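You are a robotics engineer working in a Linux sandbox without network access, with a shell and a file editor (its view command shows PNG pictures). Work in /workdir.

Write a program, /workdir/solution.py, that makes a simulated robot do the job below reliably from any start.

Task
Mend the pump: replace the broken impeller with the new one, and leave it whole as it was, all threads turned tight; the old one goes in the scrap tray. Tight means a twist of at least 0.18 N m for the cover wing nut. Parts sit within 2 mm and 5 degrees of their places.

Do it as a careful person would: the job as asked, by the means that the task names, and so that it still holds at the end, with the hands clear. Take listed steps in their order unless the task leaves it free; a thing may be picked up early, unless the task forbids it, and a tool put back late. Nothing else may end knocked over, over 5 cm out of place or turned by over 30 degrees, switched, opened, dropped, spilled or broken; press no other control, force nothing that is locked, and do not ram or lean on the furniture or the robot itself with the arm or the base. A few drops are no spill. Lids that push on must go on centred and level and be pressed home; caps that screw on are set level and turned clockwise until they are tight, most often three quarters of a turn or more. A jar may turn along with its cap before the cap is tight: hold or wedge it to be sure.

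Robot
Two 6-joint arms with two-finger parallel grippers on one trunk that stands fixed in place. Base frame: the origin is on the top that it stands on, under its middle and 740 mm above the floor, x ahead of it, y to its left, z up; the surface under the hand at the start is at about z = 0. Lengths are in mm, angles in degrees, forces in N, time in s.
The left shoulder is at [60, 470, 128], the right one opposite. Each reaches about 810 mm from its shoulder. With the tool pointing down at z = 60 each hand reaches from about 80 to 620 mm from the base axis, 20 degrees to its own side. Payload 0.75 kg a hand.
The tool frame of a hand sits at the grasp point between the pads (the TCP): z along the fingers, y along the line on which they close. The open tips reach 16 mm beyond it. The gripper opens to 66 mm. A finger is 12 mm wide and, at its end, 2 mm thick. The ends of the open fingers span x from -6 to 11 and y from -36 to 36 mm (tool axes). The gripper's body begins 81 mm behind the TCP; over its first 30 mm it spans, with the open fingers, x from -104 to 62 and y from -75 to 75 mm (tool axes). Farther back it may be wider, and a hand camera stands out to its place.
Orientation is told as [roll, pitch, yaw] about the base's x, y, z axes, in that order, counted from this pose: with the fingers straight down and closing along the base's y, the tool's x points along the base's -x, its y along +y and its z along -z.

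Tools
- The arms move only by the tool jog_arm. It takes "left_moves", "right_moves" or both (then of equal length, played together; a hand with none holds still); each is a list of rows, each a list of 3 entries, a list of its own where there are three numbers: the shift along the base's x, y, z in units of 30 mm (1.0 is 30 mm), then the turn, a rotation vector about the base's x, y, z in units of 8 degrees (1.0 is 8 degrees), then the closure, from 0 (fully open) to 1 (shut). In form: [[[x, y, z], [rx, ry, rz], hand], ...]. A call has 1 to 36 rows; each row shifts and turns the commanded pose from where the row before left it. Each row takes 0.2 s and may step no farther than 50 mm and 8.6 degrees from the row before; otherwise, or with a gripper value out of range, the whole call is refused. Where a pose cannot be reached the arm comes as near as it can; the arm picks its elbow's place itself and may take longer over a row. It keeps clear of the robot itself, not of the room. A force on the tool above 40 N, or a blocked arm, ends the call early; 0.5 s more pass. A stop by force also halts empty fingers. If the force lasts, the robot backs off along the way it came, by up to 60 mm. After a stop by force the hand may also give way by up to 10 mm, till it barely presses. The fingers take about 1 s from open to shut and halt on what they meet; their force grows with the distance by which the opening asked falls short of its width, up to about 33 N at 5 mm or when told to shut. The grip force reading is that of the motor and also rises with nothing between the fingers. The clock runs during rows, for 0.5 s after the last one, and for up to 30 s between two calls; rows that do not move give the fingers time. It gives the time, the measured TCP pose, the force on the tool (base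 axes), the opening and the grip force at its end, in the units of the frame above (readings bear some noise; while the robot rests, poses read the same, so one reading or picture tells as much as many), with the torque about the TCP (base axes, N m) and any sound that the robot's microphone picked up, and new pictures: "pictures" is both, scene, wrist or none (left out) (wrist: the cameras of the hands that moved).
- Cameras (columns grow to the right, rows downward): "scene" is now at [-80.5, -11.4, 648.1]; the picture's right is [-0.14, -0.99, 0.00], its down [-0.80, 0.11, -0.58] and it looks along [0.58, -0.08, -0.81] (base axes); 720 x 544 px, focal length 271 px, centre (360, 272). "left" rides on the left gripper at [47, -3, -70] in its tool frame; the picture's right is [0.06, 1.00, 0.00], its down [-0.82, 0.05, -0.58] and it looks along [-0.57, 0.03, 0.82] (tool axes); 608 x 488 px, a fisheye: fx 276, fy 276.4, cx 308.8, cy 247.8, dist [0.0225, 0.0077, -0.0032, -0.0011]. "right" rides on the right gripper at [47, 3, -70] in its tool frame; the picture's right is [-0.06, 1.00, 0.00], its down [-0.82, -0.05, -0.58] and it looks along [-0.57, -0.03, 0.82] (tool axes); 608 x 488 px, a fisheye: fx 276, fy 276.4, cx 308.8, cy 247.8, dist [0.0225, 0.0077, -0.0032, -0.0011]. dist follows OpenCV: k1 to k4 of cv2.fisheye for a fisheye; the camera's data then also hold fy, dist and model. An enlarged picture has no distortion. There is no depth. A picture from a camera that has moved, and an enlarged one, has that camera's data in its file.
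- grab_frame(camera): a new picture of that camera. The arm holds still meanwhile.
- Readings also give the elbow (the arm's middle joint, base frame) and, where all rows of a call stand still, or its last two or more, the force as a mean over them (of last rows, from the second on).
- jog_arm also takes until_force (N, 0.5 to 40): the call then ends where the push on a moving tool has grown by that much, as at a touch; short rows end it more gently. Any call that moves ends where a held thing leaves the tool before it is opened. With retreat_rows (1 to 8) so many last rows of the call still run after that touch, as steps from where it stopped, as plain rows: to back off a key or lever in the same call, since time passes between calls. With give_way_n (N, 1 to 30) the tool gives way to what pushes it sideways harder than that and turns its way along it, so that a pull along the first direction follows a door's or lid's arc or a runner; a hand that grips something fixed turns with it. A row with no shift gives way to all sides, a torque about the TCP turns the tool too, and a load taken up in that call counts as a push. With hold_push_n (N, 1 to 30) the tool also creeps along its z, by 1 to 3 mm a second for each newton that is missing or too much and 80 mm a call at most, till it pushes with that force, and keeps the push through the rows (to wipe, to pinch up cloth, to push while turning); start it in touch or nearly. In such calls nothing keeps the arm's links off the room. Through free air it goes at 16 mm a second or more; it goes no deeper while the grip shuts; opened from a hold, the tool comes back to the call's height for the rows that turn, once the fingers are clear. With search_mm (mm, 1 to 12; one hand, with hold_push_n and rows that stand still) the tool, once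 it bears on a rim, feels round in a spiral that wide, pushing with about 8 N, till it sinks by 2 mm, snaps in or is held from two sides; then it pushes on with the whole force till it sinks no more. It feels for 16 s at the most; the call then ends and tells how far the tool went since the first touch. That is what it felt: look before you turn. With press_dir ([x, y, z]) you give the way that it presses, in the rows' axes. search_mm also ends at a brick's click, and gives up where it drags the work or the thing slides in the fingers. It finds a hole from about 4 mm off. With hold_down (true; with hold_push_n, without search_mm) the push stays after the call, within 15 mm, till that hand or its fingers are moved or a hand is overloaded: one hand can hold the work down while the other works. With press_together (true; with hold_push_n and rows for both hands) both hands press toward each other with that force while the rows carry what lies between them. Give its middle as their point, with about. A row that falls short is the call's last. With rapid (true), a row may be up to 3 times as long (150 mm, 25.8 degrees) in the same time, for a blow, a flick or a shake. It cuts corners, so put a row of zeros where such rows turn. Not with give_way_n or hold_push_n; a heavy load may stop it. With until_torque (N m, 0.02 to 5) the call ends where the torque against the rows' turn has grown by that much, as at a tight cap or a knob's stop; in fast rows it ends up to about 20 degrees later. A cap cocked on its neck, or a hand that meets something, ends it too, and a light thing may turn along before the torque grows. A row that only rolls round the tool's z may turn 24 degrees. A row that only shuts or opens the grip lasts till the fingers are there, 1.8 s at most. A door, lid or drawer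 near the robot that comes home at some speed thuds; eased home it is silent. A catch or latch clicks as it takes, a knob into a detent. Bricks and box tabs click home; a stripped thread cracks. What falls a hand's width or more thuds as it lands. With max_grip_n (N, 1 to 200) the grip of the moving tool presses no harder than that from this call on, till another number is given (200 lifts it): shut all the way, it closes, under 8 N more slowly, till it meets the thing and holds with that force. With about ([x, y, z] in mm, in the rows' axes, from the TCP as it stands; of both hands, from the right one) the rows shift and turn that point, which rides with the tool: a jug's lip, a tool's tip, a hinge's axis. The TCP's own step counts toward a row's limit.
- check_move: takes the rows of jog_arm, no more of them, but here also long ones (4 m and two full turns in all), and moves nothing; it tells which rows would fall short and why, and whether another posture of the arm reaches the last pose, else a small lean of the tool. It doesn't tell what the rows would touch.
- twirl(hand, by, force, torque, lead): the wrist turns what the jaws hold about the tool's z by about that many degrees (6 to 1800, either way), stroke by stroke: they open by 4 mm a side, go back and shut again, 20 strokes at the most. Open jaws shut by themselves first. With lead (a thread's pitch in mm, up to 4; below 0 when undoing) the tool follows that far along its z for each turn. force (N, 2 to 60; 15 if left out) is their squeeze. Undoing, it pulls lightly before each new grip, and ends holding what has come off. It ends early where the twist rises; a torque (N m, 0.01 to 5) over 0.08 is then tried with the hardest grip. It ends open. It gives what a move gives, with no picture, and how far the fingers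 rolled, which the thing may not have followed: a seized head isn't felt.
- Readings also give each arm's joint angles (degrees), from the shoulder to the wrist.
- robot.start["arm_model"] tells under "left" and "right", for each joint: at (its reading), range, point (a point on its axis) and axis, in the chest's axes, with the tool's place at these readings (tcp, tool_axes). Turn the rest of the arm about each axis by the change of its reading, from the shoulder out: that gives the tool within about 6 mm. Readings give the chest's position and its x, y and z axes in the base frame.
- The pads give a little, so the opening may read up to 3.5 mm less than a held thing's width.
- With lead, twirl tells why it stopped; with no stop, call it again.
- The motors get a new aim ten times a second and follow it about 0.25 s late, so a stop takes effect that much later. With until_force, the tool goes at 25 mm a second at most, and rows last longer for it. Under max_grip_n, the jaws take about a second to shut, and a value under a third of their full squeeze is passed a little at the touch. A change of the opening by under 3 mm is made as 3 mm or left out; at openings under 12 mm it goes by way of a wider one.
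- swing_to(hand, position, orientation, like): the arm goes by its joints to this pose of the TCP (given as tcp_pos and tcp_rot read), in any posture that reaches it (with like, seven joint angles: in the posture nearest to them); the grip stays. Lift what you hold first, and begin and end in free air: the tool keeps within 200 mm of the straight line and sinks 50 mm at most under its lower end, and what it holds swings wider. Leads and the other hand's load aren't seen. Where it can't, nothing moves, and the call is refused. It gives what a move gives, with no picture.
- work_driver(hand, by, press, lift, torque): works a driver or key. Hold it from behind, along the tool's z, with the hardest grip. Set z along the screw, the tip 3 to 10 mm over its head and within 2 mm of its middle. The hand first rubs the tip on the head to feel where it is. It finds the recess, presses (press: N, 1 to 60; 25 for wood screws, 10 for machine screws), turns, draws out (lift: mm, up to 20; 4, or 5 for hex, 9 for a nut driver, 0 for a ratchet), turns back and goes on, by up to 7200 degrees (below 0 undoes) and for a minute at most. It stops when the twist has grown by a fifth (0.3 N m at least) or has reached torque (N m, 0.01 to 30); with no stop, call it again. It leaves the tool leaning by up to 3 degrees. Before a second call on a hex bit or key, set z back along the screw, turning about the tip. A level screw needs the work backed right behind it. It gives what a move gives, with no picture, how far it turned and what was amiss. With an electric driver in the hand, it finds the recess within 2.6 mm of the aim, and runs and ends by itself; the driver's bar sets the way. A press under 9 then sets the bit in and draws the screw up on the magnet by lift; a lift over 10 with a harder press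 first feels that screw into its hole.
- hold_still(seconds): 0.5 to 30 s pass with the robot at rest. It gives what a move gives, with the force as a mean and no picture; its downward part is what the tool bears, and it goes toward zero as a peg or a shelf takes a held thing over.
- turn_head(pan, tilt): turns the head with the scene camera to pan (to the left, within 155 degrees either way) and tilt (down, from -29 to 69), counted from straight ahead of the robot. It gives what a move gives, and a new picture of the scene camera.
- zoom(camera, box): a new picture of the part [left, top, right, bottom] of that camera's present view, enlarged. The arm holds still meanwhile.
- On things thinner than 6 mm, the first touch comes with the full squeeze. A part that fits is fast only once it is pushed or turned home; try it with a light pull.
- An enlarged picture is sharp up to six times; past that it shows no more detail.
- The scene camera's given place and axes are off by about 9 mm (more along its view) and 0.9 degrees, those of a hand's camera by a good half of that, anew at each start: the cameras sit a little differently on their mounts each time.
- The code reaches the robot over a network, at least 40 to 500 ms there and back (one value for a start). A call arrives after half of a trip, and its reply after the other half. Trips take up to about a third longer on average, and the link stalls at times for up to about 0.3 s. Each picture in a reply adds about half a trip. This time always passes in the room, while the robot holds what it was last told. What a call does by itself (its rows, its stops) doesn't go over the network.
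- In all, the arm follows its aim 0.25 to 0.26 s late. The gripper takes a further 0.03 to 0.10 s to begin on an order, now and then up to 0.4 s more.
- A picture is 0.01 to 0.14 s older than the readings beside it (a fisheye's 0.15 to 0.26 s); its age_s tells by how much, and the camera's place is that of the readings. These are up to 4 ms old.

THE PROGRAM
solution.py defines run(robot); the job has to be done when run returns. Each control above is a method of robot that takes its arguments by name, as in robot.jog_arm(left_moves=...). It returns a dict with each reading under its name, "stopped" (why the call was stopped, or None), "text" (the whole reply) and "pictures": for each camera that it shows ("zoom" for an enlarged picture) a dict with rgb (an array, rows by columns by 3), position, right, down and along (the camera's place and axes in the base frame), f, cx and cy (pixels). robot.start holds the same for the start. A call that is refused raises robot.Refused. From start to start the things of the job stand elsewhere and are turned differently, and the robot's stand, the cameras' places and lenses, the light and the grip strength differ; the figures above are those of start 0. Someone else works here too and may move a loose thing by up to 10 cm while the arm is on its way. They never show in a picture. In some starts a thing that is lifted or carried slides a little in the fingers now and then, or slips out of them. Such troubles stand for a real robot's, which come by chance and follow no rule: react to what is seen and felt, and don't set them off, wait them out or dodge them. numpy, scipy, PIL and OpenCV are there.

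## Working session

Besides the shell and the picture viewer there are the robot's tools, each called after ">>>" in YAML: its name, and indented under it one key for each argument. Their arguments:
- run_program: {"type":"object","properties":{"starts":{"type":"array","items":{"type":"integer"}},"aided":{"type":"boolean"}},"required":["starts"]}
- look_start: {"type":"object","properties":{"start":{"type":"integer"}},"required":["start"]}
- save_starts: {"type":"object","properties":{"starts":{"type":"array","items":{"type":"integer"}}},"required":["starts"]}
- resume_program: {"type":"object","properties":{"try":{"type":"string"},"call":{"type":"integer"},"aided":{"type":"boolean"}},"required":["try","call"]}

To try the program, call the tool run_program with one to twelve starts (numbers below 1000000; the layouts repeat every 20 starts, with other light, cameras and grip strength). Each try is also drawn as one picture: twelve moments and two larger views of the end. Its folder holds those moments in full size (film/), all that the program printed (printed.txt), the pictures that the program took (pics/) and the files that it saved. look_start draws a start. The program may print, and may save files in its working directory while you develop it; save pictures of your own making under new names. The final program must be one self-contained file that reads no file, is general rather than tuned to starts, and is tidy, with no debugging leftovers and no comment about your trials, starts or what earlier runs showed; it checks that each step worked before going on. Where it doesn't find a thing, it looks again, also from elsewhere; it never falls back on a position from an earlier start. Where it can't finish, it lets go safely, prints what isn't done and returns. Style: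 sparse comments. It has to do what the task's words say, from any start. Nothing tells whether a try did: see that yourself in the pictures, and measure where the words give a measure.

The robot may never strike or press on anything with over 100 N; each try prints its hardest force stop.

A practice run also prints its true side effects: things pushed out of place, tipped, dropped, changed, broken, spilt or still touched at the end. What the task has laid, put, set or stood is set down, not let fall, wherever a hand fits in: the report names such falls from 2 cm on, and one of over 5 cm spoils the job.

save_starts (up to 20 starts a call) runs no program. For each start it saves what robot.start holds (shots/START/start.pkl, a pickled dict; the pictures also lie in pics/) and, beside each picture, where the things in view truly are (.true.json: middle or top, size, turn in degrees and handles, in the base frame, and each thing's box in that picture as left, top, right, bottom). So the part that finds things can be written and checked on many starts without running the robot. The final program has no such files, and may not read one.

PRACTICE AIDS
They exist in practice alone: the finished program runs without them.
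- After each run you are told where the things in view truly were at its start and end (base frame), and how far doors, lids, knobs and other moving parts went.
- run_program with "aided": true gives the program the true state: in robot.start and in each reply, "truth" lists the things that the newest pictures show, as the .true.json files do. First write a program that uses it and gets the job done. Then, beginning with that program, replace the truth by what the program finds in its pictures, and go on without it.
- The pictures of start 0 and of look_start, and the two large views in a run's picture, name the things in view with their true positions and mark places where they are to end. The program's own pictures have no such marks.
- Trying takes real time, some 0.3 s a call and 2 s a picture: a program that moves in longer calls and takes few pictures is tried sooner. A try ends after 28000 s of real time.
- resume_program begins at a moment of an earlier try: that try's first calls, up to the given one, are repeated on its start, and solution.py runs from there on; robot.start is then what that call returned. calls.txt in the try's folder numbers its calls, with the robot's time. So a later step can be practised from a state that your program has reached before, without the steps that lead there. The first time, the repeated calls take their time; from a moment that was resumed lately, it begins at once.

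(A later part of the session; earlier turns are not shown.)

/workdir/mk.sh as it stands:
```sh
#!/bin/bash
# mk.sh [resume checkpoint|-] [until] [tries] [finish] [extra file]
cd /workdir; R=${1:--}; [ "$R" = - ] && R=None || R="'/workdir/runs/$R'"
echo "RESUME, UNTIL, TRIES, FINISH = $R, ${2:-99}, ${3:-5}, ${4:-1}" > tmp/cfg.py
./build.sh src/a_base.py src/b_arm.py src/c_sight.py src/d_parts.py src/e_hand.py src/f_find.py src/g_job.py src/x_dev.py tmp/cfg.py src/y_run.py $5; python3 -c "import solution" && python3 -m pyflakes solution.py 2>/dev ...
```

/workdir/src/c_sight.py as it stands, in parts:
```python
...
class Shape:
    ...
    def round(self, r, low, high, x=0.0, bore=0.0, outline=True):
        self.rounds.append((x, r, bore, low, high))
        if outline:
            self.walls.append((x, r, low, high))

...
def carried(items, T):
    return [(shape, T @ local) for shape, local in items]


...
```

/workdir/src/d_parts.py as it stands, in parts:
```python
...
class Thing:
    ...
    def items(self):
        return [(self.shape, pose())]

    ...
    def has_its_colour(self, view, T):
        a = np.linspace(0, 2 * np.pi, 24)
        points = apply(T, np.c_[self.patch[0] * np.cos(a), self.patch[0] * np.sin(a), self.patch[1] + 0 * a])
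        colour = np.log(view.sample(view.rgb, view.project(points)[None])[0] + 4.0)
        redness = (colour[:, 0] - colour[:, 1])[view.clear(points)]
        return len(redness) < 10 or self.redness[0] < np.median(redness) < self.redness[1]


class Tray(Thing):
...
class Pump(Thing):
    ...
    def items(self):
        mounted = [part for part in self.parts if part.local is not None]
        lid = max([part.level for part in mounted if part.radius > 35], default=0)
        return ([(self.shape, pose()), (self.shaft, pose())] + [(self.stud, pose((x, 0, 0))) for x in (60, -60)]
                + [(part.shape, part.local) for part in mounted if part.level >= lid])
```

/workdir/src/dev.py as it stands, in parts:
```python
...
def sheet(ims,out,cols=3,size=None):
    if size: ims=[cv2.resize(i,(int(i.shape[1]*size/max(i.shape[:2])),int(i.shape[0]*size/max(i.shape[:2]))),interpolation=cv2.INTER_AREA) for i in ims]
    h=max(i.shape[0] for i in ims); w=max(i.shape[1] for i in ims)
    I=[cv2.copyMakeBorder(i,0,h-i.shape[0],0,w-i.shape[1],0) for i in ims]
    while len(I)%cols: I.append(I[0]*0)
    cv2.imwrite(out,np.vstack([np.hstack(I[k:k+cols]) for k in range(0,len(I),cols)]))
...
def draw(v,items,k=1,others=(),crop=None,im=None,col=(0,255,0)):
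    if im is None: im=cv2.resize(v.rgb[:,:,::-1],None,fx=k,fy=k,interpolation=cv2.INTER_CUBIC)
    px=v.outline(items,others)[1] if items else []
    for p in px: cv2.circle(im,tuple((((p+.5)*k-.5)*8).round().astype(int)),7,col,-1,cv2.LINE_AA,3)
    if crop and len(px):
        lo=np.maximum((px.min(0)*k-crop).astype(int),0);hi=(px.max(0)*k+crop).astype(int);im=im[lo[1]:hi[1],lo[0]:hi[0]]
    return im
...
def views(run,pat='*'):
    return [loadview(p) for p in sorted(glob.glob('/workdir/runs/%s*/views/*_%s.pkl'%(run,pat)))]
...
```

```bash
cd /workdir; ./mk.sh - 99 5 1; cat src/dev.py | sed -n 1,94p; cat > tmp/t1.py <<'E'
from c1 import *
v=views('034_start5','tray')[0]; t=Tray()
print(t.has_its_colour(v,v.extra['T']))
sheet([draw(v,carried(t.items(),v.extra['T']))],'tmp/a.jpg',1,600)
E
PYTHONPATH=tmp python3 tmp/t1.py
```

```text
import json,glob,pickle,numpy as np,cv2,os
def loadpic(path):
    d=json.load(open(path[:-4]+'.json'))
    for k in ('position','right','down','along','dist'):
        if k in d: d[k]=np.array(d[k],float)
    d['rgb']=cv2.imread(path)[:,:,::-1].copy()
    return d
def sheet(ims,out,cols=3,size=None):
    if size: ims=[cv2.resize(i,(int(i.shape[1]*size/max(i.shape[:2])),int(i.shape[0]*size/max(i.shape[:2]))),interpolation=cv2.INTER_AREA) for i in ims]
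    h=max(i.shape[0] for i in ims); w=max(i.shape[1] for i in ims)
    I=[cv2.copyMakeBorder(i,0,h-i.shape[0],0,w-i.shape[1],0) for i in ims]
    while len(I)%cols: I.append(I[0]*0)
    cv2.imwrite(out,np.vstack([np.hstack(I[k:k+cols]) for k in range(0,len(I),cols)]))
def refine(builder,G,keys,views,Ts,masks,iters=3,Rs=(3,2),R=2.5,verbose=True):
    import vis0 as V
    from scipy.spatial.transform import Rotation as Rot
    G=dict(G)
    for it in range(iters):
        m=builder(G);ms=[builder({**G,k:G[k]+1e-4}) for k in keys];H=np.eye(len(keys))*1e-1;b=np.zeros(len(keys));gs=[]
        for j,(v,mask) in enumerate(zip(views,masks)):
            T,info=V.fit(v,m,Ts[j],Rs,mask);Ts[j]=T;gs.append(info['good']);eye=V.inv(T)[:3,3]
            PA=m.edges(eye)[0];from scipy.spatial import cKDTree
            idx=cKDTree(PA).query(info['P'])[1];P,tg,n,w,r=[info[k] for k in ('P','tg','n','w','r')]
            res=lambda T,P:((v.proj(V.app(T,P))-tg)*n).sum(1)
            def pts(mm):
                Q=mm.edges(eye)[0]
                return Q[idx] if len(Q)==len(PA) else P
            Jg=np.stack([(res(T,pts(mm))-r)/1e-4 for mm in ms],1)
            Jp=np.stack([(res(T@V.pose(e[:3]*1e-4,Rot.from_rotvec(e[3:]*1e-4).as_matrix()),P)-r)/1e-4 for e in np.eye(6)],1)
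            W=w/(1+(r/.5)**2);A=np.linalg.inv(Jp.T@(Jp*W[:,None])+np.eye(6)*1e-3);B=Jg.T@(Jp*W[:,None])
            H+=Jg.T@(Jg*W[:,None])-B@A@B.T;b+=Jg.T@(W*r)-B@A@(Jp.T@(W*r))
        d=-np.linalg.solve(H,b)
        for k,x in zip(keys,d): G[k]+=x
        if verbose: print(np.round(np.mean(gs),3),{k:round(float(G[k]),2) for k in keys})
    return G
def plot(series,w=600,h=300,title=''):
    im=np.full((h,w,3),255,np.uint8);cols=[(0,0,0),(0,0,255),(0,160,0),(255,0,0),(200,0,200),(0,160,200),(200,160,0),(120,120,120)]
    S=[(np.arange(len(s)),np.asarray(s,float)) if not isinstance(s,tuple) else s for s in series]
    lo=min(s[1].min() for s in S);hi=max(s[1].max() for s in S)+1e-6;x0=min(s[0].min() for s in S);x1=max(s[0].max() for s in S)+1e-6
    Y=lambda y:h-10-(y-lo)/(hi-lo)*(h-30);st=10**np.floor(np.log10((hi-lo)/2.5));st*=2 if (hi-lo)/st>12 else 1
    for y in np.arange(np.ceil(lo/st)*st,hi,st):
        cv2.line(im,(40,int(Y(y))),(w,int(Y(y))),(220,220,220));cv2.putText(im,'%g'%round(y,3),(0,int(Y(y))+4),0,.4,(0,0,0))
    for (x,y),c in zip(S,cols*3):
        P=np.c_[45+(x-x0)/(x1-x0)*(w-55),Y(y)].astype(np.int32);cv2.polylines(im,[P],False,c,1,cv2.LINE_AA)
        for p in P: cv2.circle(im,tuple(map(int,p)),2,c,-1)
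    cv2.putText(im,title,(50,13),0,.5,(0,0,0));return im
def draw(v,items,k=1,others=(),crop=None,im=None,col=(0,255,0)):
    if im is None: im=cv2.resize(v.rgb[:,:,::-1],None,fx=k,fy=k,interpolation=cv2.INTER_CUBIC)
    px=v.outline(items,others)[1] if items else []
    for p in px: cv2.circle(im,tuple((((p+.5)*k-.5)*8).round().astype(int)),7,col,-1,cv2.LINE_AA,3)
    if crop and len(px):
        lo=np.maximum((px.min(0)*k-crop).astype(int),0);hi=(px.max(0)*k+crop).astype(int);im=im[lo[1]:hi[1],lo[0]:hi[0]]
    return im
def refine2(G,keys,obs,iters=4,reach=(1.5,1,.7,.5),prior=3.,show=True):
    """obs: dicts with views, build(G)->items, T, sigma, others"""
    import c_sight as S
    from scipy.spatial import cKDTree
    G=dict(G);G0=dict(G)
    for it in range(iters):
        rc=reach[min(it,len(reach)-1)];H=np.eye(len(keys))/prior**2;b=np.array([G[k]-G0[k] for k in keys])/prior**2;qs=[]
        for o in obs:
            items=o['build'](G);alts=[o['build']({**G,k:G[k]+1e-4}) for k in keys];o.setdefault('T0',o['T'])
            f=S.fit(o['views'],items,o['T'],o['sigma'],(rc,rc),o.get('others',()),o['T0']);T=o['T']=f.T;qs.append(f.quality);o['q']=f.quality
            n=len(keys);HH=np.zeros((n+6,n+6));bb=np.zeros(n+6);HH[n:,n:]=np.diag(1/np.array(o['sigma'],float)**2)
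            bb[n:]=HH[n:,n:]@S.gap(S.inv(o['T0'])@T,np.eye(4))
            for v in o['views']:
                P,uv,nn=v.outline(S.carried(items,T),o.get('others',()))
                if len(P)<6: continue
                span=max(2,rc*v.scale(P.mean(0)));d,w=v.match(uv,nn,span);tg=uv+d[:,None]*nn
                allp=lambda its:np.vstack([S.apply(L,s.edges(S.apply(S.inv(L),v.T[:3,3]))[0]) for s,L in S.carried(its,T)])
                A=allp(items);idx=cKDTree(A).query(P)[1];res=lambda Q:((v.project(Q)-tg)*nn).sum(1);r=res(P);J=[]
                for al in alts:
                    B=allp(al);J.append((res(B[idx])-r)/1e-4 if len(B)==len(A) else r*0)
                for e in np.eye(6): J.append((res(S.apply(T@S.nudge(e*1e-4)@S.inv(T),P))-r)/1e-4)
                J=np.array(J).T;W=16*w/(span**2+16*r**2);HH+=J.T@(J*W[:,None]);bb+=J.T@(W*r)
            K=HH[:n,n:]@np.linalg.inv(HH[n:,n:]);H+=HH[:n,:n]-K@HH[n:,:n];b+=bb[:n]-K@bb[n:]
        for k,x in zip(keys,-np.linalg.solve(H,b)): G[k]+=x
    sd=np.sqrt(np.diag(np.linalg.inv(H)))
    if show: print(np.round(np.mean(qs),3),' '.join('%s=%.2f(%.2f)'%(k,G[k],s) for k,s in zip(keys,sd)))
    return G
def loadview(path):
    import c_sight as S
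    d,extra,truth=pickle.load(open(path,'rb'));v=S.View.__new__(S.View);v.__dict__.update(d);v._maps={}
    if v.rgb.ndim<3: v.rgb=cv2.imdecode(v.rgb,1)
    v.image=cv2.GaussianBlur(np.sqrt(v.rgb.astype(np.float32)+8)*16,(0,0),.8);B=[]
    for sd,T in v.blinds:
        s=S.Shape(1);s.__dict__.update(sd);B.append((s,T))
    v.blinds=B;v.extra=extra;v.truth=truth;v.name=os.path.basename(path)[:-4];return v
def views(run,pat='*'):
    return [loadview(p) for p in sorted(glob.glob('/workdir/runs/%s*/views/*_%s.pkl'%(run,pat)))]
def label(im,t):
    im=np.ascontiguousarray(im);cv2.putText(im,t,(3,14),0,.5,(0,0,0),3);cv2.putText(im,t,(3,14),0,.5,(255,255,255),1);return im
def show(vs,out='tmp/a.jpg',cols=4,size=450,gamma=.8):
    sheet([label(cv2.resize((255*(v.rgb[:,:,::-1]/255.)**gamma).astype(np.uint8),None,fx=size/max(v.size),fy=size/max(v.size),interpolation=cv2.INTER_AREA),v.name) for v in vs],out,cols)Traceback (most recent call last):
  File "/workdir/tmp/t1.py", line 1, in <module>
    from c1 import *
  File "/workdir/tmp/c1.py", line 2, in <module>
    from dev import *
  File "/workdir/src/dev.py", line 1, in <module>
    import json,glob,pickle,numpy as np,cv2,os
ModuleNotFoundError: No module named 'cv2'
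```

View /workdir/tmp/a.jpg

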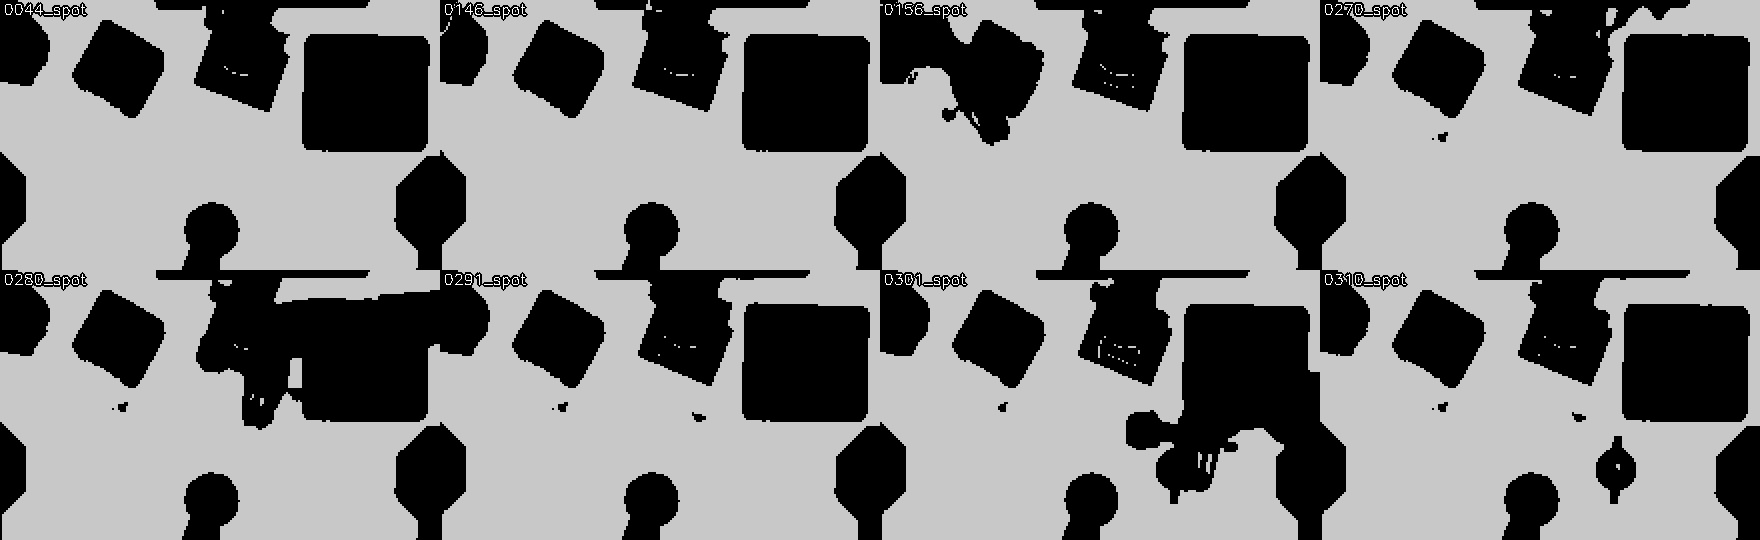

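```bash
cd /workdir; python3 tmp/t1.py
```

```text
True
```

View /workdir/tmp/a.jpg

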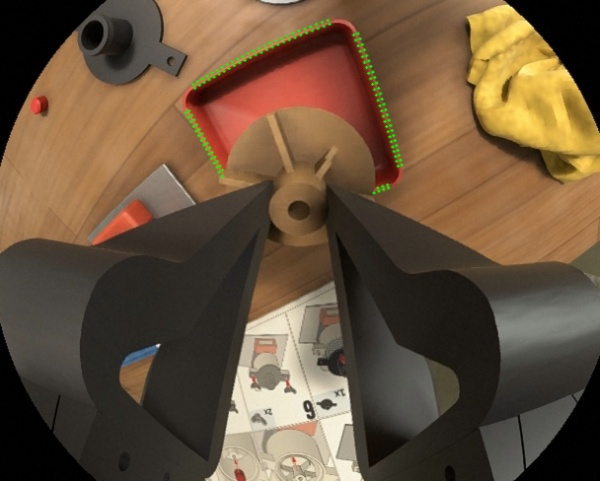

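>>> run_program:
  starts: [21,35,36,25,40,42]

```text
start 21: the program ran to its end; ended at 732 s after 442 calls; force stops 0; side effects: none; picture: runs/035_start21/film.png
truly, at the start (base frame, mm): drain pump middle [392.0, -23.0, 59.0], turned -71.0 degrees; new impeller middle [379.0, -243.0, 16.0], turned -81.0 degrees; pump cover middle [383.0, -26.0, 125.0], turned -71.0 degrees; cover wing nut middle [364.0, 30.0, 120.0], turned -71.0 degrees; cover wing nut middle [403.0, -83.0, 120.0], turned -71.0 degrees; scrap tray top [316.0, 185.0, 4.0], turned -89.0 degrees; scrap tray middle [316.0, 185.0, 18.0], turned -89.0 degrees; blue parts tray middle [342.0, -299.0, 8.0], turned -81.0 degrees; drain pump leaflet middle [600.0, -52.0, 133.0], turned -91.0 degrees; yellow t-shirt middle [436.0, 437.0, 34.0], its own corners (two of the hem, then the upper outer ends) [[437.0, 368.0, 2.0], [437.0, 424.0, 1.0], [530.0, 465.0, 1.0], [355.0, 378.0, 5.0]], the middle of its top edge [442.0, 528.0, 2.0], 21% lying open
truly, at the end (base frame, mm): drain pump middle [393.0, -22.0, 59.0], turned -69.0 degrees; new impeller middle [379.0, -243.0, 16.0], turned -81.0 degrees; lint screen middle [135.0, -27.0, 12.0], turned -100.0 degrees; pump cover middle [128.0, -167.0, 20.0], turned -12.0 degrees; shaft cap middle [216.0, -82.0, 7.0], turned 55.0 degrees; cover wing nut middle [215.0, 202.0, 10.0], turned -62.0 degrees; cover wing nut middle [257.0, -141.0, 10.0], turned -121.0 degrees; broken impeller middle [320.0, 185.0, 16.0], turned -30.0 degrees; scrap tray top [319.0, 186.0, 4.0], turned -89.0 degrees; blue parts tray middle [342.0, -299.0, 8.0], turned -81.0 degrees; yellow t-shirt middle [436.0, 437.0, 34.0], its own corners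 (two of the hem, then the upper outer ends) [[437.0, 368.0, 2.0], [437.0, 424.0, 1.0], [530.0, 465.0, 1.0], [355.0, 378.0, 5.0]], the middle of its top edge [442.0, 528.0, 2.0], 21% lying open; scrap tray middle [319.0, 186.0, 18.0], turned -89.0 degrees
Trouble: the left arm does not reach that far
Trouble: the left arm does not reach that far
Trouble: the left arm does not reach that far
Trouble: the left arm does not reach that far
Trouble: the left arm does not reach that far
Not done: fit the new impeller

start 35: the program ran to its end; ended at 1069 s after 864 calls; force stops 0; side effects: none; picture: runs/035_start35/film.png
truly, at the start (base frame, mm): drain pump middle [287.0, 57.0, 59.0], turned -138.0 degrees; new impeller middle [368.0, -194.0, 16.0], turned -88.0 degrees; pump cover middle [281.0, 64.0, 125.0], turned -138.0 degrees; cover wing nut middle [326.0, 104.0, 120.0], turned -138.0 degrees; cover wing nut middle [237.0, 24.0, 120.0], turned -138.0 degrees; scrap tray top [366.0, 245.0, 4.0], turned -89.0 degrees; scrap tray middle [366.0, 245.0, 18.0], turned -89.0 degrees; yellow t-shirt middle [437.0, 486.0, 34.0], its own corners (two of the hem, then the upper outer ends) [[437.0, 417.0, 2.0], [437.0, 474.0, 1.0], [530.0, 515.0, 1.0], [355.0, 427.0, 5.0]], the middle of its top edge [442.0, 577.0, 2.0], 21% lying open; blue parts tray middle [324.0, -246.0, 8.0], turned -88.0 degrees; drain pump leaflet middle [577.0, -48.0, 133.0], turned -85.0 degrees
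truly, at the end (base frame, mm): drain pump middle [284.0, 57.0, 59.0], turned -139.0 degrees; pump cover middle [279.0, 64.0, 125.0], turned -140.0 degrees; cover wing nut middle [245.0, 234.0, 10.0], turned -57.0 degrees; cover wing nut middle [233.0, 25.0, 120.0], turned 49.0 degrees; broken impeller middle [366.0, 245.0, 16.0], turned -114.0 degrees; scrap tray top [366.0, 245.0, 4.0], turned -89.0 degrees; blue parts tray middle [324.0, -246.0, 8.0], turned -88.0 degrees; scrap tray middle [366.0, 245.0, 18.0], turned -89.0 degrees; yellow t-shirt middle [437.0, 486.0, 34.0], its own corners (two of the hem, then the upper outer ends) [[437.0, 417.0, 2.0], [437.0, 474.0, 1.0], [530.0, 515.0, 1.0], [355.0, 427.0, 5.0]], the middle of its top edge [442.0, 577.0, 2.0], 21% lying open
Trouble: the new impeller is not where it was
Trouble: the cover does not sit in its place
Trouble: the wing nut is not down on the cover
Trouble: the wing nut is not down on the cover
Trouble: the wing nut is not down on the cover
Trouble: the wing nut is not down on the cover
Trouble: the wing nut is not down on the cover
Not done: fit the wing nut

start 36: the program ran to its end; ended at 1300 s after 854 calls; force stops 0; side effects: none; picture: runs/035_start36/film.png
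truly, at the start (base frame, mm): drain pump middle [292.0, -63.0, 59.0], turned -96.0 degrees; new impeller middle [328.0, -251.0, 16.0], turned -77.0 degrees; lint screen middle [283.0, -62.0, 112.0], turned -96.0 degrees; pump cover middle [283.0, -62.0, 125.0], turned -96.0 degrees; cover wing nut middle [289.0, -2.0, 120.0], turned -96.0 degrees; cover wing nut middle [277.0, -121.0, 120.0], turned -96.0 degrees; scrap tray top [256.0, 140.0, 4.0], turned -97.0 degrees; drain pump leaflet middle [549.0, -3.0, 133.0], turned -89.0 degrees; blue parts tray middle [295.0, -311.0, 8.0], turned -77.0 degrees; scrap tray middle [256.0, 140.0, 18.0], turned -97.0 degrees; yellow t-shirt middle [387.0, 436.0, 34.0], its own corners (two of the hem, then the upper outer ends) [[387.0, 367.0, 2.0], [387.0, 424.0, 1.0], [480.0, 465.0, 1.0], [305.0, 377.0, 5.0]], the middle of its top edge [392.0, 527.0, 2.0], 21% lying open
truly, at the end (base frame, mm): drain pump middle [293.0, -61.0, 59.0], turned -95.0 degrees; pump cover middle [284.0, -60.0, 125.0], turned -95.0 degrees; cover wing nut middle [290.0, 0.0, 120.0], turned 78.0 degrees; cover wing nut middle [279.0, -120.0, 120.0], turned 19.0 degrees; broken impeller middle [256.0, 141.0, 16.0], turned -112.0 degrees; scrap tray top [256.0, 140.0, 4.0], turned -97.0 degrees; blue parts tray middle [295.0, -311.0, 8.0], turned -77.0 degrees; yellow t-shirt middle [387.0, 436.0, 34.0], its own corners (two of the hem, then the upper outer ends) [[387.0, 367.0, 2.0], [387.0, 424.0, 1.0], [480.0, 465.0, 1.0], [305.0, 377.0, 5.0]], the middle of its top edge [392.0, 527.0, 2.0], 21% lying open; scrap tray middle [256.0, 140.0, 18.0], turned -97.0 degrees
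Trouble: the broken impeller is not where it was

start 25: the program ran to its end; ended at 1267 s after 969 calls; force stops 0; side effects: none; picture: runs/035_start25/film.png
truly, at the start (base frame, mm): drain pump middle [347.0, 42.0, 59.0], turned -97.0 degrees; new impeller middle [395.0, -167.0, 16.0], turned -93.0 degrees; pump cover middle [338.0, 43.0, 125.0], turned -97.0 degrees; cover wing nut middle [345.0, 103.0, 120.0], turned -97.0 degrees; cover wing nut middle [331.0, -16.0, 120.0], turned -97.0 degrees; scrap tray top [340.0, 240.0, 4.0], turned -104.0 degrees; scrap tray middle [340.0, 240.0, 18.0], turned -104.0 degrees; blue parts tray middle [348.0, -215.0, 8.0], turned -93.0 degrees; yellow t-shirt middle [436.0, 487.0, 34.0], its own corners (two of the hem, then the upper outer ends) [[437.0, 418.0, 2.0], [437.0, 474.0, 1.0], [530.0, 515.0, 1.0], [355.0, 428.0, 5.0]], the middle of its top edge [442.0, 578.0, 2.0], 21% lying open; drain pump leaflet middle [591.0, 1.0, 133.0], turned -90.0 degrees
truly, at the end (base frame, mm): drain pump middle [342.0, 41.0, 59.0], turned -106.0 degrees; lint screen middle [333.0, 44.0, 112.0], turned -106.0 degrees; pump cover middle [333.0, 45.0, 125.0], turned -107.0 degrees; cover wing nut middle [350.0, 101.0, 120.0], turned 59.0 degrees; cover wing nut middle [316.0, -14.0, 120.0], turned 5.0 degrees; broken impeller middle [340.0, 240.0, 16.0], turned -79.0 degrees; scrap tray top [340.0, 240.0, 4.0], turned -104.0 degrees; scrap tray middle [340.0, 240.0, 18.0], turned -104.0 degrees; blue parts tray middle [348.0, -215.0, 8.0], turned -93.0 degrees; yellow t-shirt middle [436.0, 487.0, 34.0], its own corners (two of the hem, then the upper outer ends) [[437.0, 418.0, 2.0], [437.0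, 474.0, 1.0], [530.0, 515.0, 1.0], [355.0, 428.0, 5.0]], the middle of its top edge [442.0, 578.0, 2.0], 21% lying open
Trouble: the wing nut is not down on the cover
Trouble: the wing nut is not down on the cover
Trouble: the wing nut is not down on the cover
Trouble: the wing nut is not down on the cover
Trouble: the wing nut is not down on the cover
Not done: fit the wing nut

start 40: the program ran to its end; ended at 1194 s after 892 calls; force stops 0; side effects: none; picture: runs/035_start40/film.png
truly, at the start (base frame, mm): drain pump middle [218.0, 43.0, 59.0], turned -105.0 degrees; new impeller middle [329.0, -200.0, 16.0], turned -96.0 degrees; lint screen middle [209.0, 45.0, 112.0], turned -105.0 degrees; pump cover middle [209.0, 45.0, 125.0], turned -105.0 degrees; cover wing nut middle [224.0, 103.0, 120.0], turned -105.0 degrees; cover wing nut middle [194.0, -13.0, 120.0], turned -105.0 degrees; scrap tray top [285.0, 231.0, 4.0], turned -78.0 degrees; drain pump leaflet middle [527.0, 19.0, 133.0], turned -89.0 degrees; scrap tray middle [285.0, 231.0, 18.0], turned -78.0 degrees; blue parts tray middle [279.0, -246.0, 8.0], turned -96.0 degrees; yellow t-shirt middle [386.0, 487.0, 34.0], its own corners (two of the hem, then the upper outer ends) [[387.0, 418.0, 2.0], [387.0, 474.0, 1.0], [480.0, 515.0, 1.0], [305.0, 428.0, 5.0]], the middle of its top edge [392.0, 578.0, 2.0], 21% lying open
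truly, at the end (base frame, mm): drain pump middle [217.0, 43.0, 59.0], turned -105.0 degrees; pump cover middle [208.0, 45.0, 125.0], turned -106.0 degrees; cover wing nut middle [224.0, 103.0, 120.0], turned 76.0 degrees; cover wing nut middle [192.0, -12.0, 120.0], turned 8.0 degrees; broken impeller middle [290.0, 228.0, 16.0], turned -79.0 degrees; scrap tray top [289.0, 232.0, 4.0], turned -78.0 degrees; scrap tray middle [289.0, 232.0, 18.0], turned -78.0 degrees; blue parts tray middle [279.0, -246.0, 8.0], turned -96.0 degrees; yellow t-shirt middle [386.0, 487.0, 34.0], its own corners (two of the hem, then the upper outer ends) [[387.0, 418.0, 2.0], [387.0, 474.0, 1.0], [480.0, 515.0, 1.0], [305.0, 428.0, 5.0]], the middle of its top edge [392.0, 578.0, 2.0], 21% lying open; drain pump leaflet middle [527.0, 19.0, 133.0], turned -89.0 degrees
Trouble: the wing nut is not down on the cover
Trouble: the wing nut is not down on the cover
Trouble: the wing nut is not down on the cover

start 42: the program ran to its end; ended at 978 s after 785 calls; force stops 0; side effects: none; picture: runs/035_start42/film.png
truly, at the start (base frame, mm): drain pump middle [272.0, -22.0, 59.0], turned -136.0 degrees; new impeller middle [363.0, -252.0, 16.0], turned -86.0 degrees; lint screen middle [266.0, -16.0, 112.0], turned -136.0 degrees; pump cover middle [266.0, -16.0, 125.0], turned -136.0 degrees; cover wing nut middle [309.0, 26.0, 120.0], turned -136.0 degrees; cover wing nut middle [223.0, -57.0, 120.0], turned -136.0 degrees; scrap tray top [327.0, 195.0, 4.0], turned -90.0 degrees; scrap tray middle [327.0, 195.0, 18.0], turned -90.0 degrees; blue parts tray middle [322.0, -305.0, 8.0], turned -86.0 degrees; drain pump leaflet middle [572.0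, 45.0, 133.0], turned -92.0 degrees; yellow t-shirt middle [436.0, 437.0, 34.0], its own corners (two of the hem, then the upper outer ends) [[437.0, 368.0, 2.0], [437.0, 424.0, 1.0], [530.0, 465.0, 1.0], [355.0, 378.0, 5.0]], the middle of its top edge [442.0, 528.0, 2.0], 21% lying open
truly, at the end (base frame, mm): drain pump middle [275.0, -26.0, 59.0], turned -142.0 degrees; lint screen middle [270.0, -18.0, 112.0], turned -141.0 degrees; pump cover middle [271.0, -19.0, 125.0], turned -142.0 degrees; cover wing nut middle [187.0, 179.0, 10.0], turned -67.0 degrees; cover wing nut middle [223.0, -56.0, 120.0], turned 5.0 degrees; broken impeller middle [327.0, 195.0, 16.0], turned -114.0 degrees; scrap tray top [327.0, 195.0, 4.0], turned -90.0 degrees; blue parts tray middle [322.0, -305.0, 8.0], turned -86.0 degrees; yellow t-shirt middle [436.0, 437.0, 34.0], its own corners (two of the hem, then the upper outer ends) [[437.0, 368.0, 2.0], [437.0, 424.0, 1.0], [530.0, 465.0, 1.0], [355.0, 378.0, 5.0]], the middle of its top edge [442.0, 528.0, 2.0], 21% lying open; scrap tray middle [327.0, 195.0, 18.0], turned -90.0 degrees
Trouble: the new impeller does not sit in its place
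Trouble: the wing nut is not down on the cover
Trouble: the wing nut is not down on the cover
Trouble: the wing nut is not down on the cover
Trouble: the wing nut is not down on the cover
Trouble: the wing nut is not down on the cover
Not done: fit the wing nut
```

```bash
cd /workdir; grep -h "tight\|twists" runs/035_start*/log.txt | sed -E 's/([0-9]\.[0-9]{2})[0-9]+/\1/g; s/ +/ /g' | cut -c1-100 | head -70; echo; ./lg 035_start21 7 7 "trim|settled| cal " | head -20
```

```text
[720 959] twists short [0.14 0.07 0.04] 14.1
[734 975] twists [0.31 0.38] 13.7
[739 978] tight 0.77 -68.15
[880 1172] twists [0.23 0.29 0.35 0.38] 13.7
[885 1176] tight 2.22 -174.04
[900 1195] twists [0.48 0.5 ] 14.1
[905 1198] tight 2.01 177.16
[920 1215] twists [0.64 0.65] 13.7
[925 1218] tight 2.25 170.15
[940 1235] twists [0.69 0.72] 15.2
[945 1238] tight 2.62 165.80
[960 1255] twists [0.55 0.37] 13.7
[965 1258] tight 1.90 157.57
[772 981] twists [0.15 0.24 0.26 0.38 0.4 ] 13.7
[777 984] tight 4.16 -152.28
[793 1002] twists [0.49 0.53] 14.0
[798 1005] tight 6.15 -162.26
[815 1022] twists [0.53 0.63] 14.0
[820 1025] tight 3.94 -169.40
[835 1040] twists [0.33 0.68] 14.8
[840 1043] tight 5.08 -170.63
[855 1058] twists [0.35 0.73] 14.8
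[860 1061] tight 3.40 -171.91
[692 1058] twists [0.17 0.22 0.3 0.41] 13.6
[697 1062] tight -0.10 174.83
[835 1276] twists short [ 0.14 0.17 0.14 0.05 -0.08] 13.6
[848 1291] twists [0.26 0.34 0.34 0.46] 13.6
[853 1295] tight 0.93 113.13
[683 931] twists short [0.14 0.1 0.01] 14.1
[692 942] twists [0.36 0.38] 13.7
[697 946] tight 2.38 -47.03
[712 962] twists [0.49 0.56] 13.7
[717 966] tight 2.78 -56.94
[732 982] twists [0.65 0.68] 13.9
[737 986] tight 1.92 -65.12
[752 1002] twists [0.38 0.58] 14.7
[757 1005] tight 1.58 -67.38
[886 1186] twists [0.24 0.27 0.3 0.37] 13.7
[891 1189] tight 1.29 -178.01
[685 880] twists short [0.16 0.18 0.13 0.07] 14.0
[695 890] twists [0.23 0.32 0.44] 13.6
[700 893] tight 2.13 -6.95
[715 911] twists [0.5 0.54] 13.6
[720 914] tight 2.33 -17.51
[735 929] twists [0.59 0.63] 13.6
[740 932] tight 2.33 -25.12
[756 948] twists [0.74 0.78] 14.0
[761 951] tight 5.48 -31.54
[776 966] twists [0.58 0.65] 14.0
[781 970] tight 3.26 -39.66

[433 718] STEP 7 fit the new impeller wall 1062
[433 718] TROUBLE the left arm does not reach that far
[441 728] TROUBLE the left arm does not reach that far
[441 728] TROUBLE the left arm does not reach that far
[441 728] TROUBLE the left arm does not reach that far
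[441 728] TROUBLE the left arm does not reach that far
[442 732] END wall 1077
```

```bash
cd /workdir; ./lg 035_start35 10 10 "trim|settled| cal |examine";  ./lg 035_start35 11 11 "trim|settled| cal |examine" | tail -22 | head -14; ./lg 035_start42 7 7 "trim|settled| cal |examine"
```

```text
[603 774] STEP 10 fit the cover wall 1284
[605 779] part cover 0.9 [0.28 0.19 -1.61 0.04 0.01 0.14]
[611 784] grip cover 31.0 [0.27 -0.82 -0.06 -0.09 -0.14 -0.03] 0
[615 790] held cover 0.79 [-0.22 0.25 0.13 0.02 0.13 0.05] width 31.0
[616 790] pump 0.75 [0.36 0.26 0.14 -0.14 -0.12 -0.]
[623 797] approach cover (0, 0) 0.98 2 [0.01 -0.11 9.67 -0. 0.1 -0.01] [5.1 -8.8 2.2]
[626 799] down [0.13 -0.24 0.23 -0.25 -0.06 0.08] [2.1 -3.2 11.7]
[630 802] pump 0.65 [-0.09 -0.09 3.18 -0.44 -0.24 0.17]
[631 802] part cover 0.78 [0.14 0.21 -4.36 0.18 0.15 -0.33]
[631 802] seated cover [0.17 -0.07 -4.13 0.11 0.1 -0.25] -0.24
[631 802] TROUBLE the cover does not sit in its place
[633 805] pump 0.55 [-0.23 -0.31 3.25 -0.44 -0.07 -0.12]
[634 805] part cover 0.74 [0. 0.39 1.2 0.05 0. 0.14]
[634 805] seated cover [0.43 0.22 -2.93 0.15 0.07 -0.11] -0.10
[820 1025] pump 0.69 [0.46 -0.09 -1.22 0.41 -0.52 -0.38]
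[820 1025] tight 3.94 -169.40
[820 1025] TROUBLE the wing nut is not down on the cover
[825 1031] pump 0.7 [0.06 -0.01 0.56 0.01 -0.12 0.13]
[826 1031] part wing nut 0.92 [-0.27 -0.19 -2.71 0.12 -0.1 0.39]
[832 1037] grip wing nut 14.4 [0.11 0.65 -0.7 0.27 -0.03 -0.14] 0
[834 1039] stroke -34 14.4 [1.09 0.11 0.44 -0.04 -0.17] 0.33 0 z 0.57
[835 1040] twists [0.33 0.68] 14.8
[839 1043] part wing nut 0.93 [-0.92 0.67 3.19 -0.18 -0.04 32.89]
[840 1043] pump 0.68 [-0.23 -0.72 -1.41 0.56 -0.44 -0.44]
[840 1043] tight 5.08 -170.63
[840 1043] TROUBLE the wing nut is not down on the cover
[845 1049] pump 0.64 [0.88 0.62 0.52 -0.05 -0.03 0.11]
[846 1049] part wing nut 0.92 [-0.24 -0.38 -3.3 0.13 -0.08 0.53]
[417 561] STEP 7 fit the new impeller wall 871
[419 566] part new impeller 0.93 [-2.5 -1.78 2.02 0.31 -0.32 5.36]
[424 571] grip new impeller 16.0 [0.37 -0.35 -0.14 -0.15 0.11 0.13] 0
[428 578] held new impeller 0.85 [-0.11 -0.42 -0.02 -0.18 -0.4 -0.42] width 16.0
[429 578] pump 0.77 [0.21 0.09 0.77 -0.02 -0.33 -0.46]
[436 585] approach new impeller (0, 0) 0.92 0 [0.06 0.23 27.76 -0.05 -0.03 0.1] [1.8 3.3 4.]
[440 588] down [-0.15 -0.45 -0.02 -0.1 -0.05 0.04] [1.1 4. 10.5]
[444 590] pump 0.79 [-0.24 -0.7 2.95 0.1 0.13 0.59]
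[445 590] part new impeller 0.92 [-0.19 0.25 -5.1 0.17 0.04 -0.09]
[445 590] seated new impeller [-0.53 -0.12 -4.22 0.02 -0.02 -0.05] -0.05
[445 590] TROUBLE the new impeller does not sit in its place
[450 595] pump 0.68 [0.43 0.63 0.45 0.09 0.07 0.]
[451 595] part new impeller 0.91 [-0.2 0.18 5.17 0.21 -0.04 0.03]
[451 595] seated new impeller [-0.56 0.15 0.95 0.15 -0.19 -0.03] -0.02
```

```bash
cd /workdir; ./lg 035_start21 0 0 "trim|settled| cal "; ./lg 035_start35 7 7 "trim|settled| cal " | head -30; ./lg 035_start36 6 6 "trim|settled| cal "; for s in 21 35 36 25 40 42; do grep -m1 -A1 "zoom" runs/035_start$s/calls.txt | cut -c1-100; done
```

```text
[0 0] STEP 0 find the pump, the new impeller and the scrap tray wall 0
[6 10] examine pump [370.95 -37.82 2.] 0.89 [371.05 -38.18 2.04] -71 True
[8 10] examine scrap tray [299.12 173.88 2.] 0.74 [305.94 175.49 -3.26] 1 True
[10 10] examine new impeller [469.59 -99.05 2.] 0.6 [502.4 -103.29 -27.64] 59 True
[26 46] left fingers 0.90
[26 46] left misfit 0.65 [-0.78 -0.05 0.29 2.47 -0.71 1.17] [-11.22 -8.28 0.51] [-2.03 2.67 8.45 0.06 0.38 0.49]
[43 84] right fingers 0.85
[43 84] right misfit 0.47 [-0.82 -0.06 0.61 1.35 0.08 2.19] [-11.56 -10.18 2.6] [4.91 4.42 -2.63 0.32 -0.35 -0.22]
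[472 628] STEP 7 fit the new impeller wall 1073
[475 636] part new impeller 0.06 [0.5 0.03 -0.29 -0.2 -0.03 3.1]
[475 636] TROUBLE the new impeller is not where it was
[486 648] examine new impeller [276.03 -174.09 2.] 0.93 [279.26 -172.43 -0.08] 32 True
[488 653] part new impeller 0.91 [-5.59 -6.46 2.74 0.2 -0.35 -0.62]
[490 655] part new impeller 0.91 [-0.01 -0.21 0.17 0.23 -0.38 -0.04]
[495 660] grip new impeller 16.2 [0.21 0.5 0.09 0.09 -0.03 0.05] 0
[500 667] held new impeller 0.92 [-0.87 0.41 0.42 -0.07 -0.54 -0.4] width 16.2
[503 670] lay new impeller [-0.46 0.41 0.06 0.1 -0.03 0.13]
[507 672] part new impeller 0.79 [-0.11 0.15 0.94 0.27 0.02 0.51]
[510 684] part new impeller 0.91 [-0.79 1.97 0.26 -0.35 0.02 0.36]
[515 688] grip new impeller 16.2 [0.1 0.96 -0.18 0.21 0.06 -0.02] 0
[519 694] held new impeller 0.86 [-0.26 -0.08 0.17 -0.03 -0.36 -0.1] width 16.2
[520 694] pump 0.77 [0.21 0.07 0.17 -0.1 -0.22 -0.03]
[529 703] approach new impeller (0, 0) 1.02 3 [0.29 0.15 27.07 0.03 -0.12 -0.08] [1.4 -0.8 3.9]
[533 706] down [0.33 -0.17 1.2 0.14 -0.06 -0.05] [1.1 -1.8 13.5]
[537 709] pump 0.65 [-0.28 -0.19 4.33 -0.13 -0.08 0.08]
[538 709] part new impeller 0.92 [-0.18 0.24 -5.18 -0.34 -0.01 3.92]
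[538 709] seated new impeller [0.13 0.09 -3.91 -0.08 0.19 63.88] 3.88
[375 594] STEP 6 put the broken impeller in the scrap tray wall 917
[377 600] pump 0.79 [-0.21 -0.21 0.24 0.03 -0.06 0.14]
[384 608] grip broken impeller 15.8 [-0.29 -0.64 -0.17 -0.36 0.2 -0.13] 2
[390 617] held broken impeller 0.89 [0.17 0.01 2.04 0.08 -0.05 0.] width 15.8
[393 620] lay broken impeller [-0.38 -0.52 0.47 -0.17 -0.08 -0.05]
[397 624] part broken impeller 0.88 [0.06 -0.03 0.41 0.11 -0.14 -0.01]
[400 636] part broken impeller 0.07 [-0.75 -24.24 0.63 -0.02 -0.09 0.01]
[400 636] TROUBLE the broken impeller is not where it was
[411 651] examine broken impeller [346.44 397.32 2.] 0.42 [345.22 397.71 2.08] 0 True
[412 651] examine broken impeller [103.17 -166.24 2.] 0.28 [93.95 -174.72 1.45] 0 False
[413 651] examine broken impeller [76.21 -65.79 2.] 0.93 [77.88 -67.7 -3.5] 3 True
[415 660] part broken impeller 0.88 [-1.01 0. -1.8 -0.13 -0.48 0.23]
[422 669] grip broken impeller 16.5 [-0.05 -0.05 0.67 -0.25 0.06 -0.02] 1
[426 676] tray 1.0 [3.78 3.21 0.51 0.27 0.01 -0.24]
[428 679] held broken impeller 0.92 [-0.27 -0.03 0.08 -0.03 -0.56 0.42] width 16.5
[431 683] lay broken impeller [0.5 0.48 0.24 -0.08 -0.01 0.18]
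[435 686] part broken impeller 0.92 [0.29 -0.03 -0.1 -0.35 -0.18 -0.19]
6 14.3 s zoom
7 16.8 s grab_frame
6 11.2 s zoom
7 13.0 s grab_frame
6 13.8 s zoom
7 16.0 s grab_frame
6 12.9 s zoom
7 15.1 s grab_frame
6 13.0 s zoom
7 15.2 s grab_frame
6 12.8 s zoom
7 14.8 s grab_frame
```

```bash
cd /workdir; grep -h TEXT runs/035*/log.txt | cut -d' ' -f3- | cut -c1-80 | sort | uniq -c; cat > tmp/turns.py <<'E'
import re,glob,sys
for f in sorted(glob.glob('runs/%s/log.txt'%sys.argv[1])):
    step=0;out={}
    for l in open(f):
        w=l.split()
        if len(w)<3: continue
        if w[2]=='STEP': step=int(w[3])
        if step in(1,2,11,12):
            o=out.setdefault(step,dict(t=0,z=[],m=[],done=False))
            if o['done']: continue
            if w[2]=='started': o['t']+=-320; o['m'].append(l.split(']')[1].split()[-6:][2])
            if w[2]=='stroke': o['t']+=int(w[3]); o['z'].append(round(float(w[-1]),1))
            if w[2]=='tight': o['done']=True
    for k,o in out.items(): print(f.split('/')[1],k,round(o['t']/360,2),o['m'],o['z'])
E
python3 tmp/turns.py '03[45]*'
```

```text
      6 TEXT heard: pop pop
      5 TEXT heard: snap snap
034_start5 1 6.19 [] [0.4, 1.1, 1.7, 2.1, 2.7, 3.1, 3.8, 4.3, 4.7, 5.1, 5.8, 6.4]
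034_start5 2 6.38 [] [0.4, 1.0, 1.3, 2.0, 2.5, 3.0, 3.3, 3.9, 4.5, 5.0, 5.3, 6.0, 6.4]
034_start6 1 6.4 [] [1.1, 1.6, 1.8, 2.3, 2.9, 4.0, 4.0, 4.3, 4.9, 5.5, 5.9, 6.5, 6.8]
034_start6 2 6.21 [] [0.4, 0.8, 1.1, 1.7, 2.1, 2.5, 3.1, 3.6, 4.2, 4.8, 5.1, 5.6, 6.1]
034_start6 11 -6.1 ['4.56'] [5.6, 5.3, 4.8, 4.1, 3.9, 3.1, 2.8, 2.2, 1.7, 1.2, 0.8]
034_start6 12 -6.09 ['4.72'] [6.1, 6.1, 5.5, 5.2, 4.3, 3.8, 3.3, 2.9, 2.4, 2.0, 1.3]
035_start21 1 6.08 [] [1.2, 1.2, 1.7, 2.3, 2.7, 3.3, 3.8, 4.2, 4.7, 5.3, 6.0, 6.3]
035_start21 2 6.3 [] [0.9, 0.5, 1.3, 1.7, 2.2, 3.0, 3.3, 3.5, 4.0, 4.5, 5.1, 5.8, 6.1]
035_start25 1 6.38 [] [0.9, 1.1, 1.7, 1.9, 2.4, 2.8, 3.5, 4.0, 4.3, 5.1, 5.5, 6.1, 6.5]
035_start25 2 6.2 [] [0.6, 1.3, 2.0, 2.3, 2.8, 3.4, 4.1, 4.3, 4.8, 5.4, 5.9, 6.3]
035_start25 11 -6.09 ['4.9'] [5.6, 5.5, 5.0, 4.5, 3.9, 3.6, 3.0, 2.5, 2.1, 1.4, 1.1, 0.3]
035_start25 12 -6.1 ['4.52'] [5.8, 5.6, 5.0, 4.5, 3.9, 3.6, 3.2, 2.8, 1.9, 1.4, 1.0]
035_start35 1 6.49 [] [1.2, 1.4, 2.0, 2.5, 3.1, 3.6, 3.8, 4.2, 5.1, 5.5, 5.9, 6.4, 7.1]
035_start35 2 6.46 [] [0.8, 1.2, 1.7, 2.2, 2.6, 3.2, 3.7, 4.0, 4.6, 5.1, 5.7, 5.9, 6.6]
035_start35 11 -6.08 ['5.93'] [5.7, 5.8, 5.2, 4.7, 4.1, 3.7, 3.1, 2.6, 2.3, 1.7, 1.0]
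035_start36 1 6.18 [] [0.9, 1.5, 2.0, 2.3, 3.1, 3.4, 4.0, 4.4, 5.1, 5.5, 6.0, 6.5]
035_start36 2 6.21 [] [0.7, 1.0, 1.7, 2.3, 2.7, 3.2, 3.9, 4.5, 4.9, 5.5, 5.9, 6.3]
035_start36 11 -6.09 ['5.36'] [5.7, 5.7, 5.2, 4.6, 4.2, 3.6, 2.9, 2.6, 2.1, 1.6, 1.0]
035_start36 12 -6.11 ['4.43'] [5.9, 5.4, 4.9, 4.5, 4.1, 3.5, 3.1, 2.5, 2.2, 1.6, 0.8, 0.7]
035_start40 1 6.36 [] [0.6, 1.1, 1.5, 2.1, 2.4, 3.0, 3.7, 4.2, 4.6, 5.0, 5.8, 6.0, 6.8]
035_start40 2 6.25 [] [0.5, 0.9, 1.1, 1.7, 2.4, 2.8, 3.1, 3.9, 4.4, 5.0, 5.4, 5.7, 6.4]
035_start40 11 -6.1 ['4.64'] [5.7, 5.3, 4.8, 4.3, 3.8, 3.3, 2.9, 2.2, 1.7, 1.2, 0.8, 0.5]
035_start40 12 -6.09 ['4.94'] [6.0, 5.7, 5.1, 4.7, 4.0, 3.5, 3.2, 2.5, 2.2, 1.7, 0.9]
035_start42 1 6.47 [] [0.7, 1.1, 1.7, 2.2, 2.6, 3.4, 3.8, 4.4, 4.7, 5.2, 5.8, 6.2, 6.6]
035_start42 2 6.33 [] [0.8, 0.9, 1.5, 2.2, 2.3, 2.9, 3.3, 4.1, 4.3, 4.9, 5.3, 6.1, 6.4]
035_start42 11 -6.14 ['4.58'] [5.6, 4.9, 4.7, 4.2, 3.5, 3.0, 2.6, 2.1, 1.6, 1.3, 0.8, 0.3]
```

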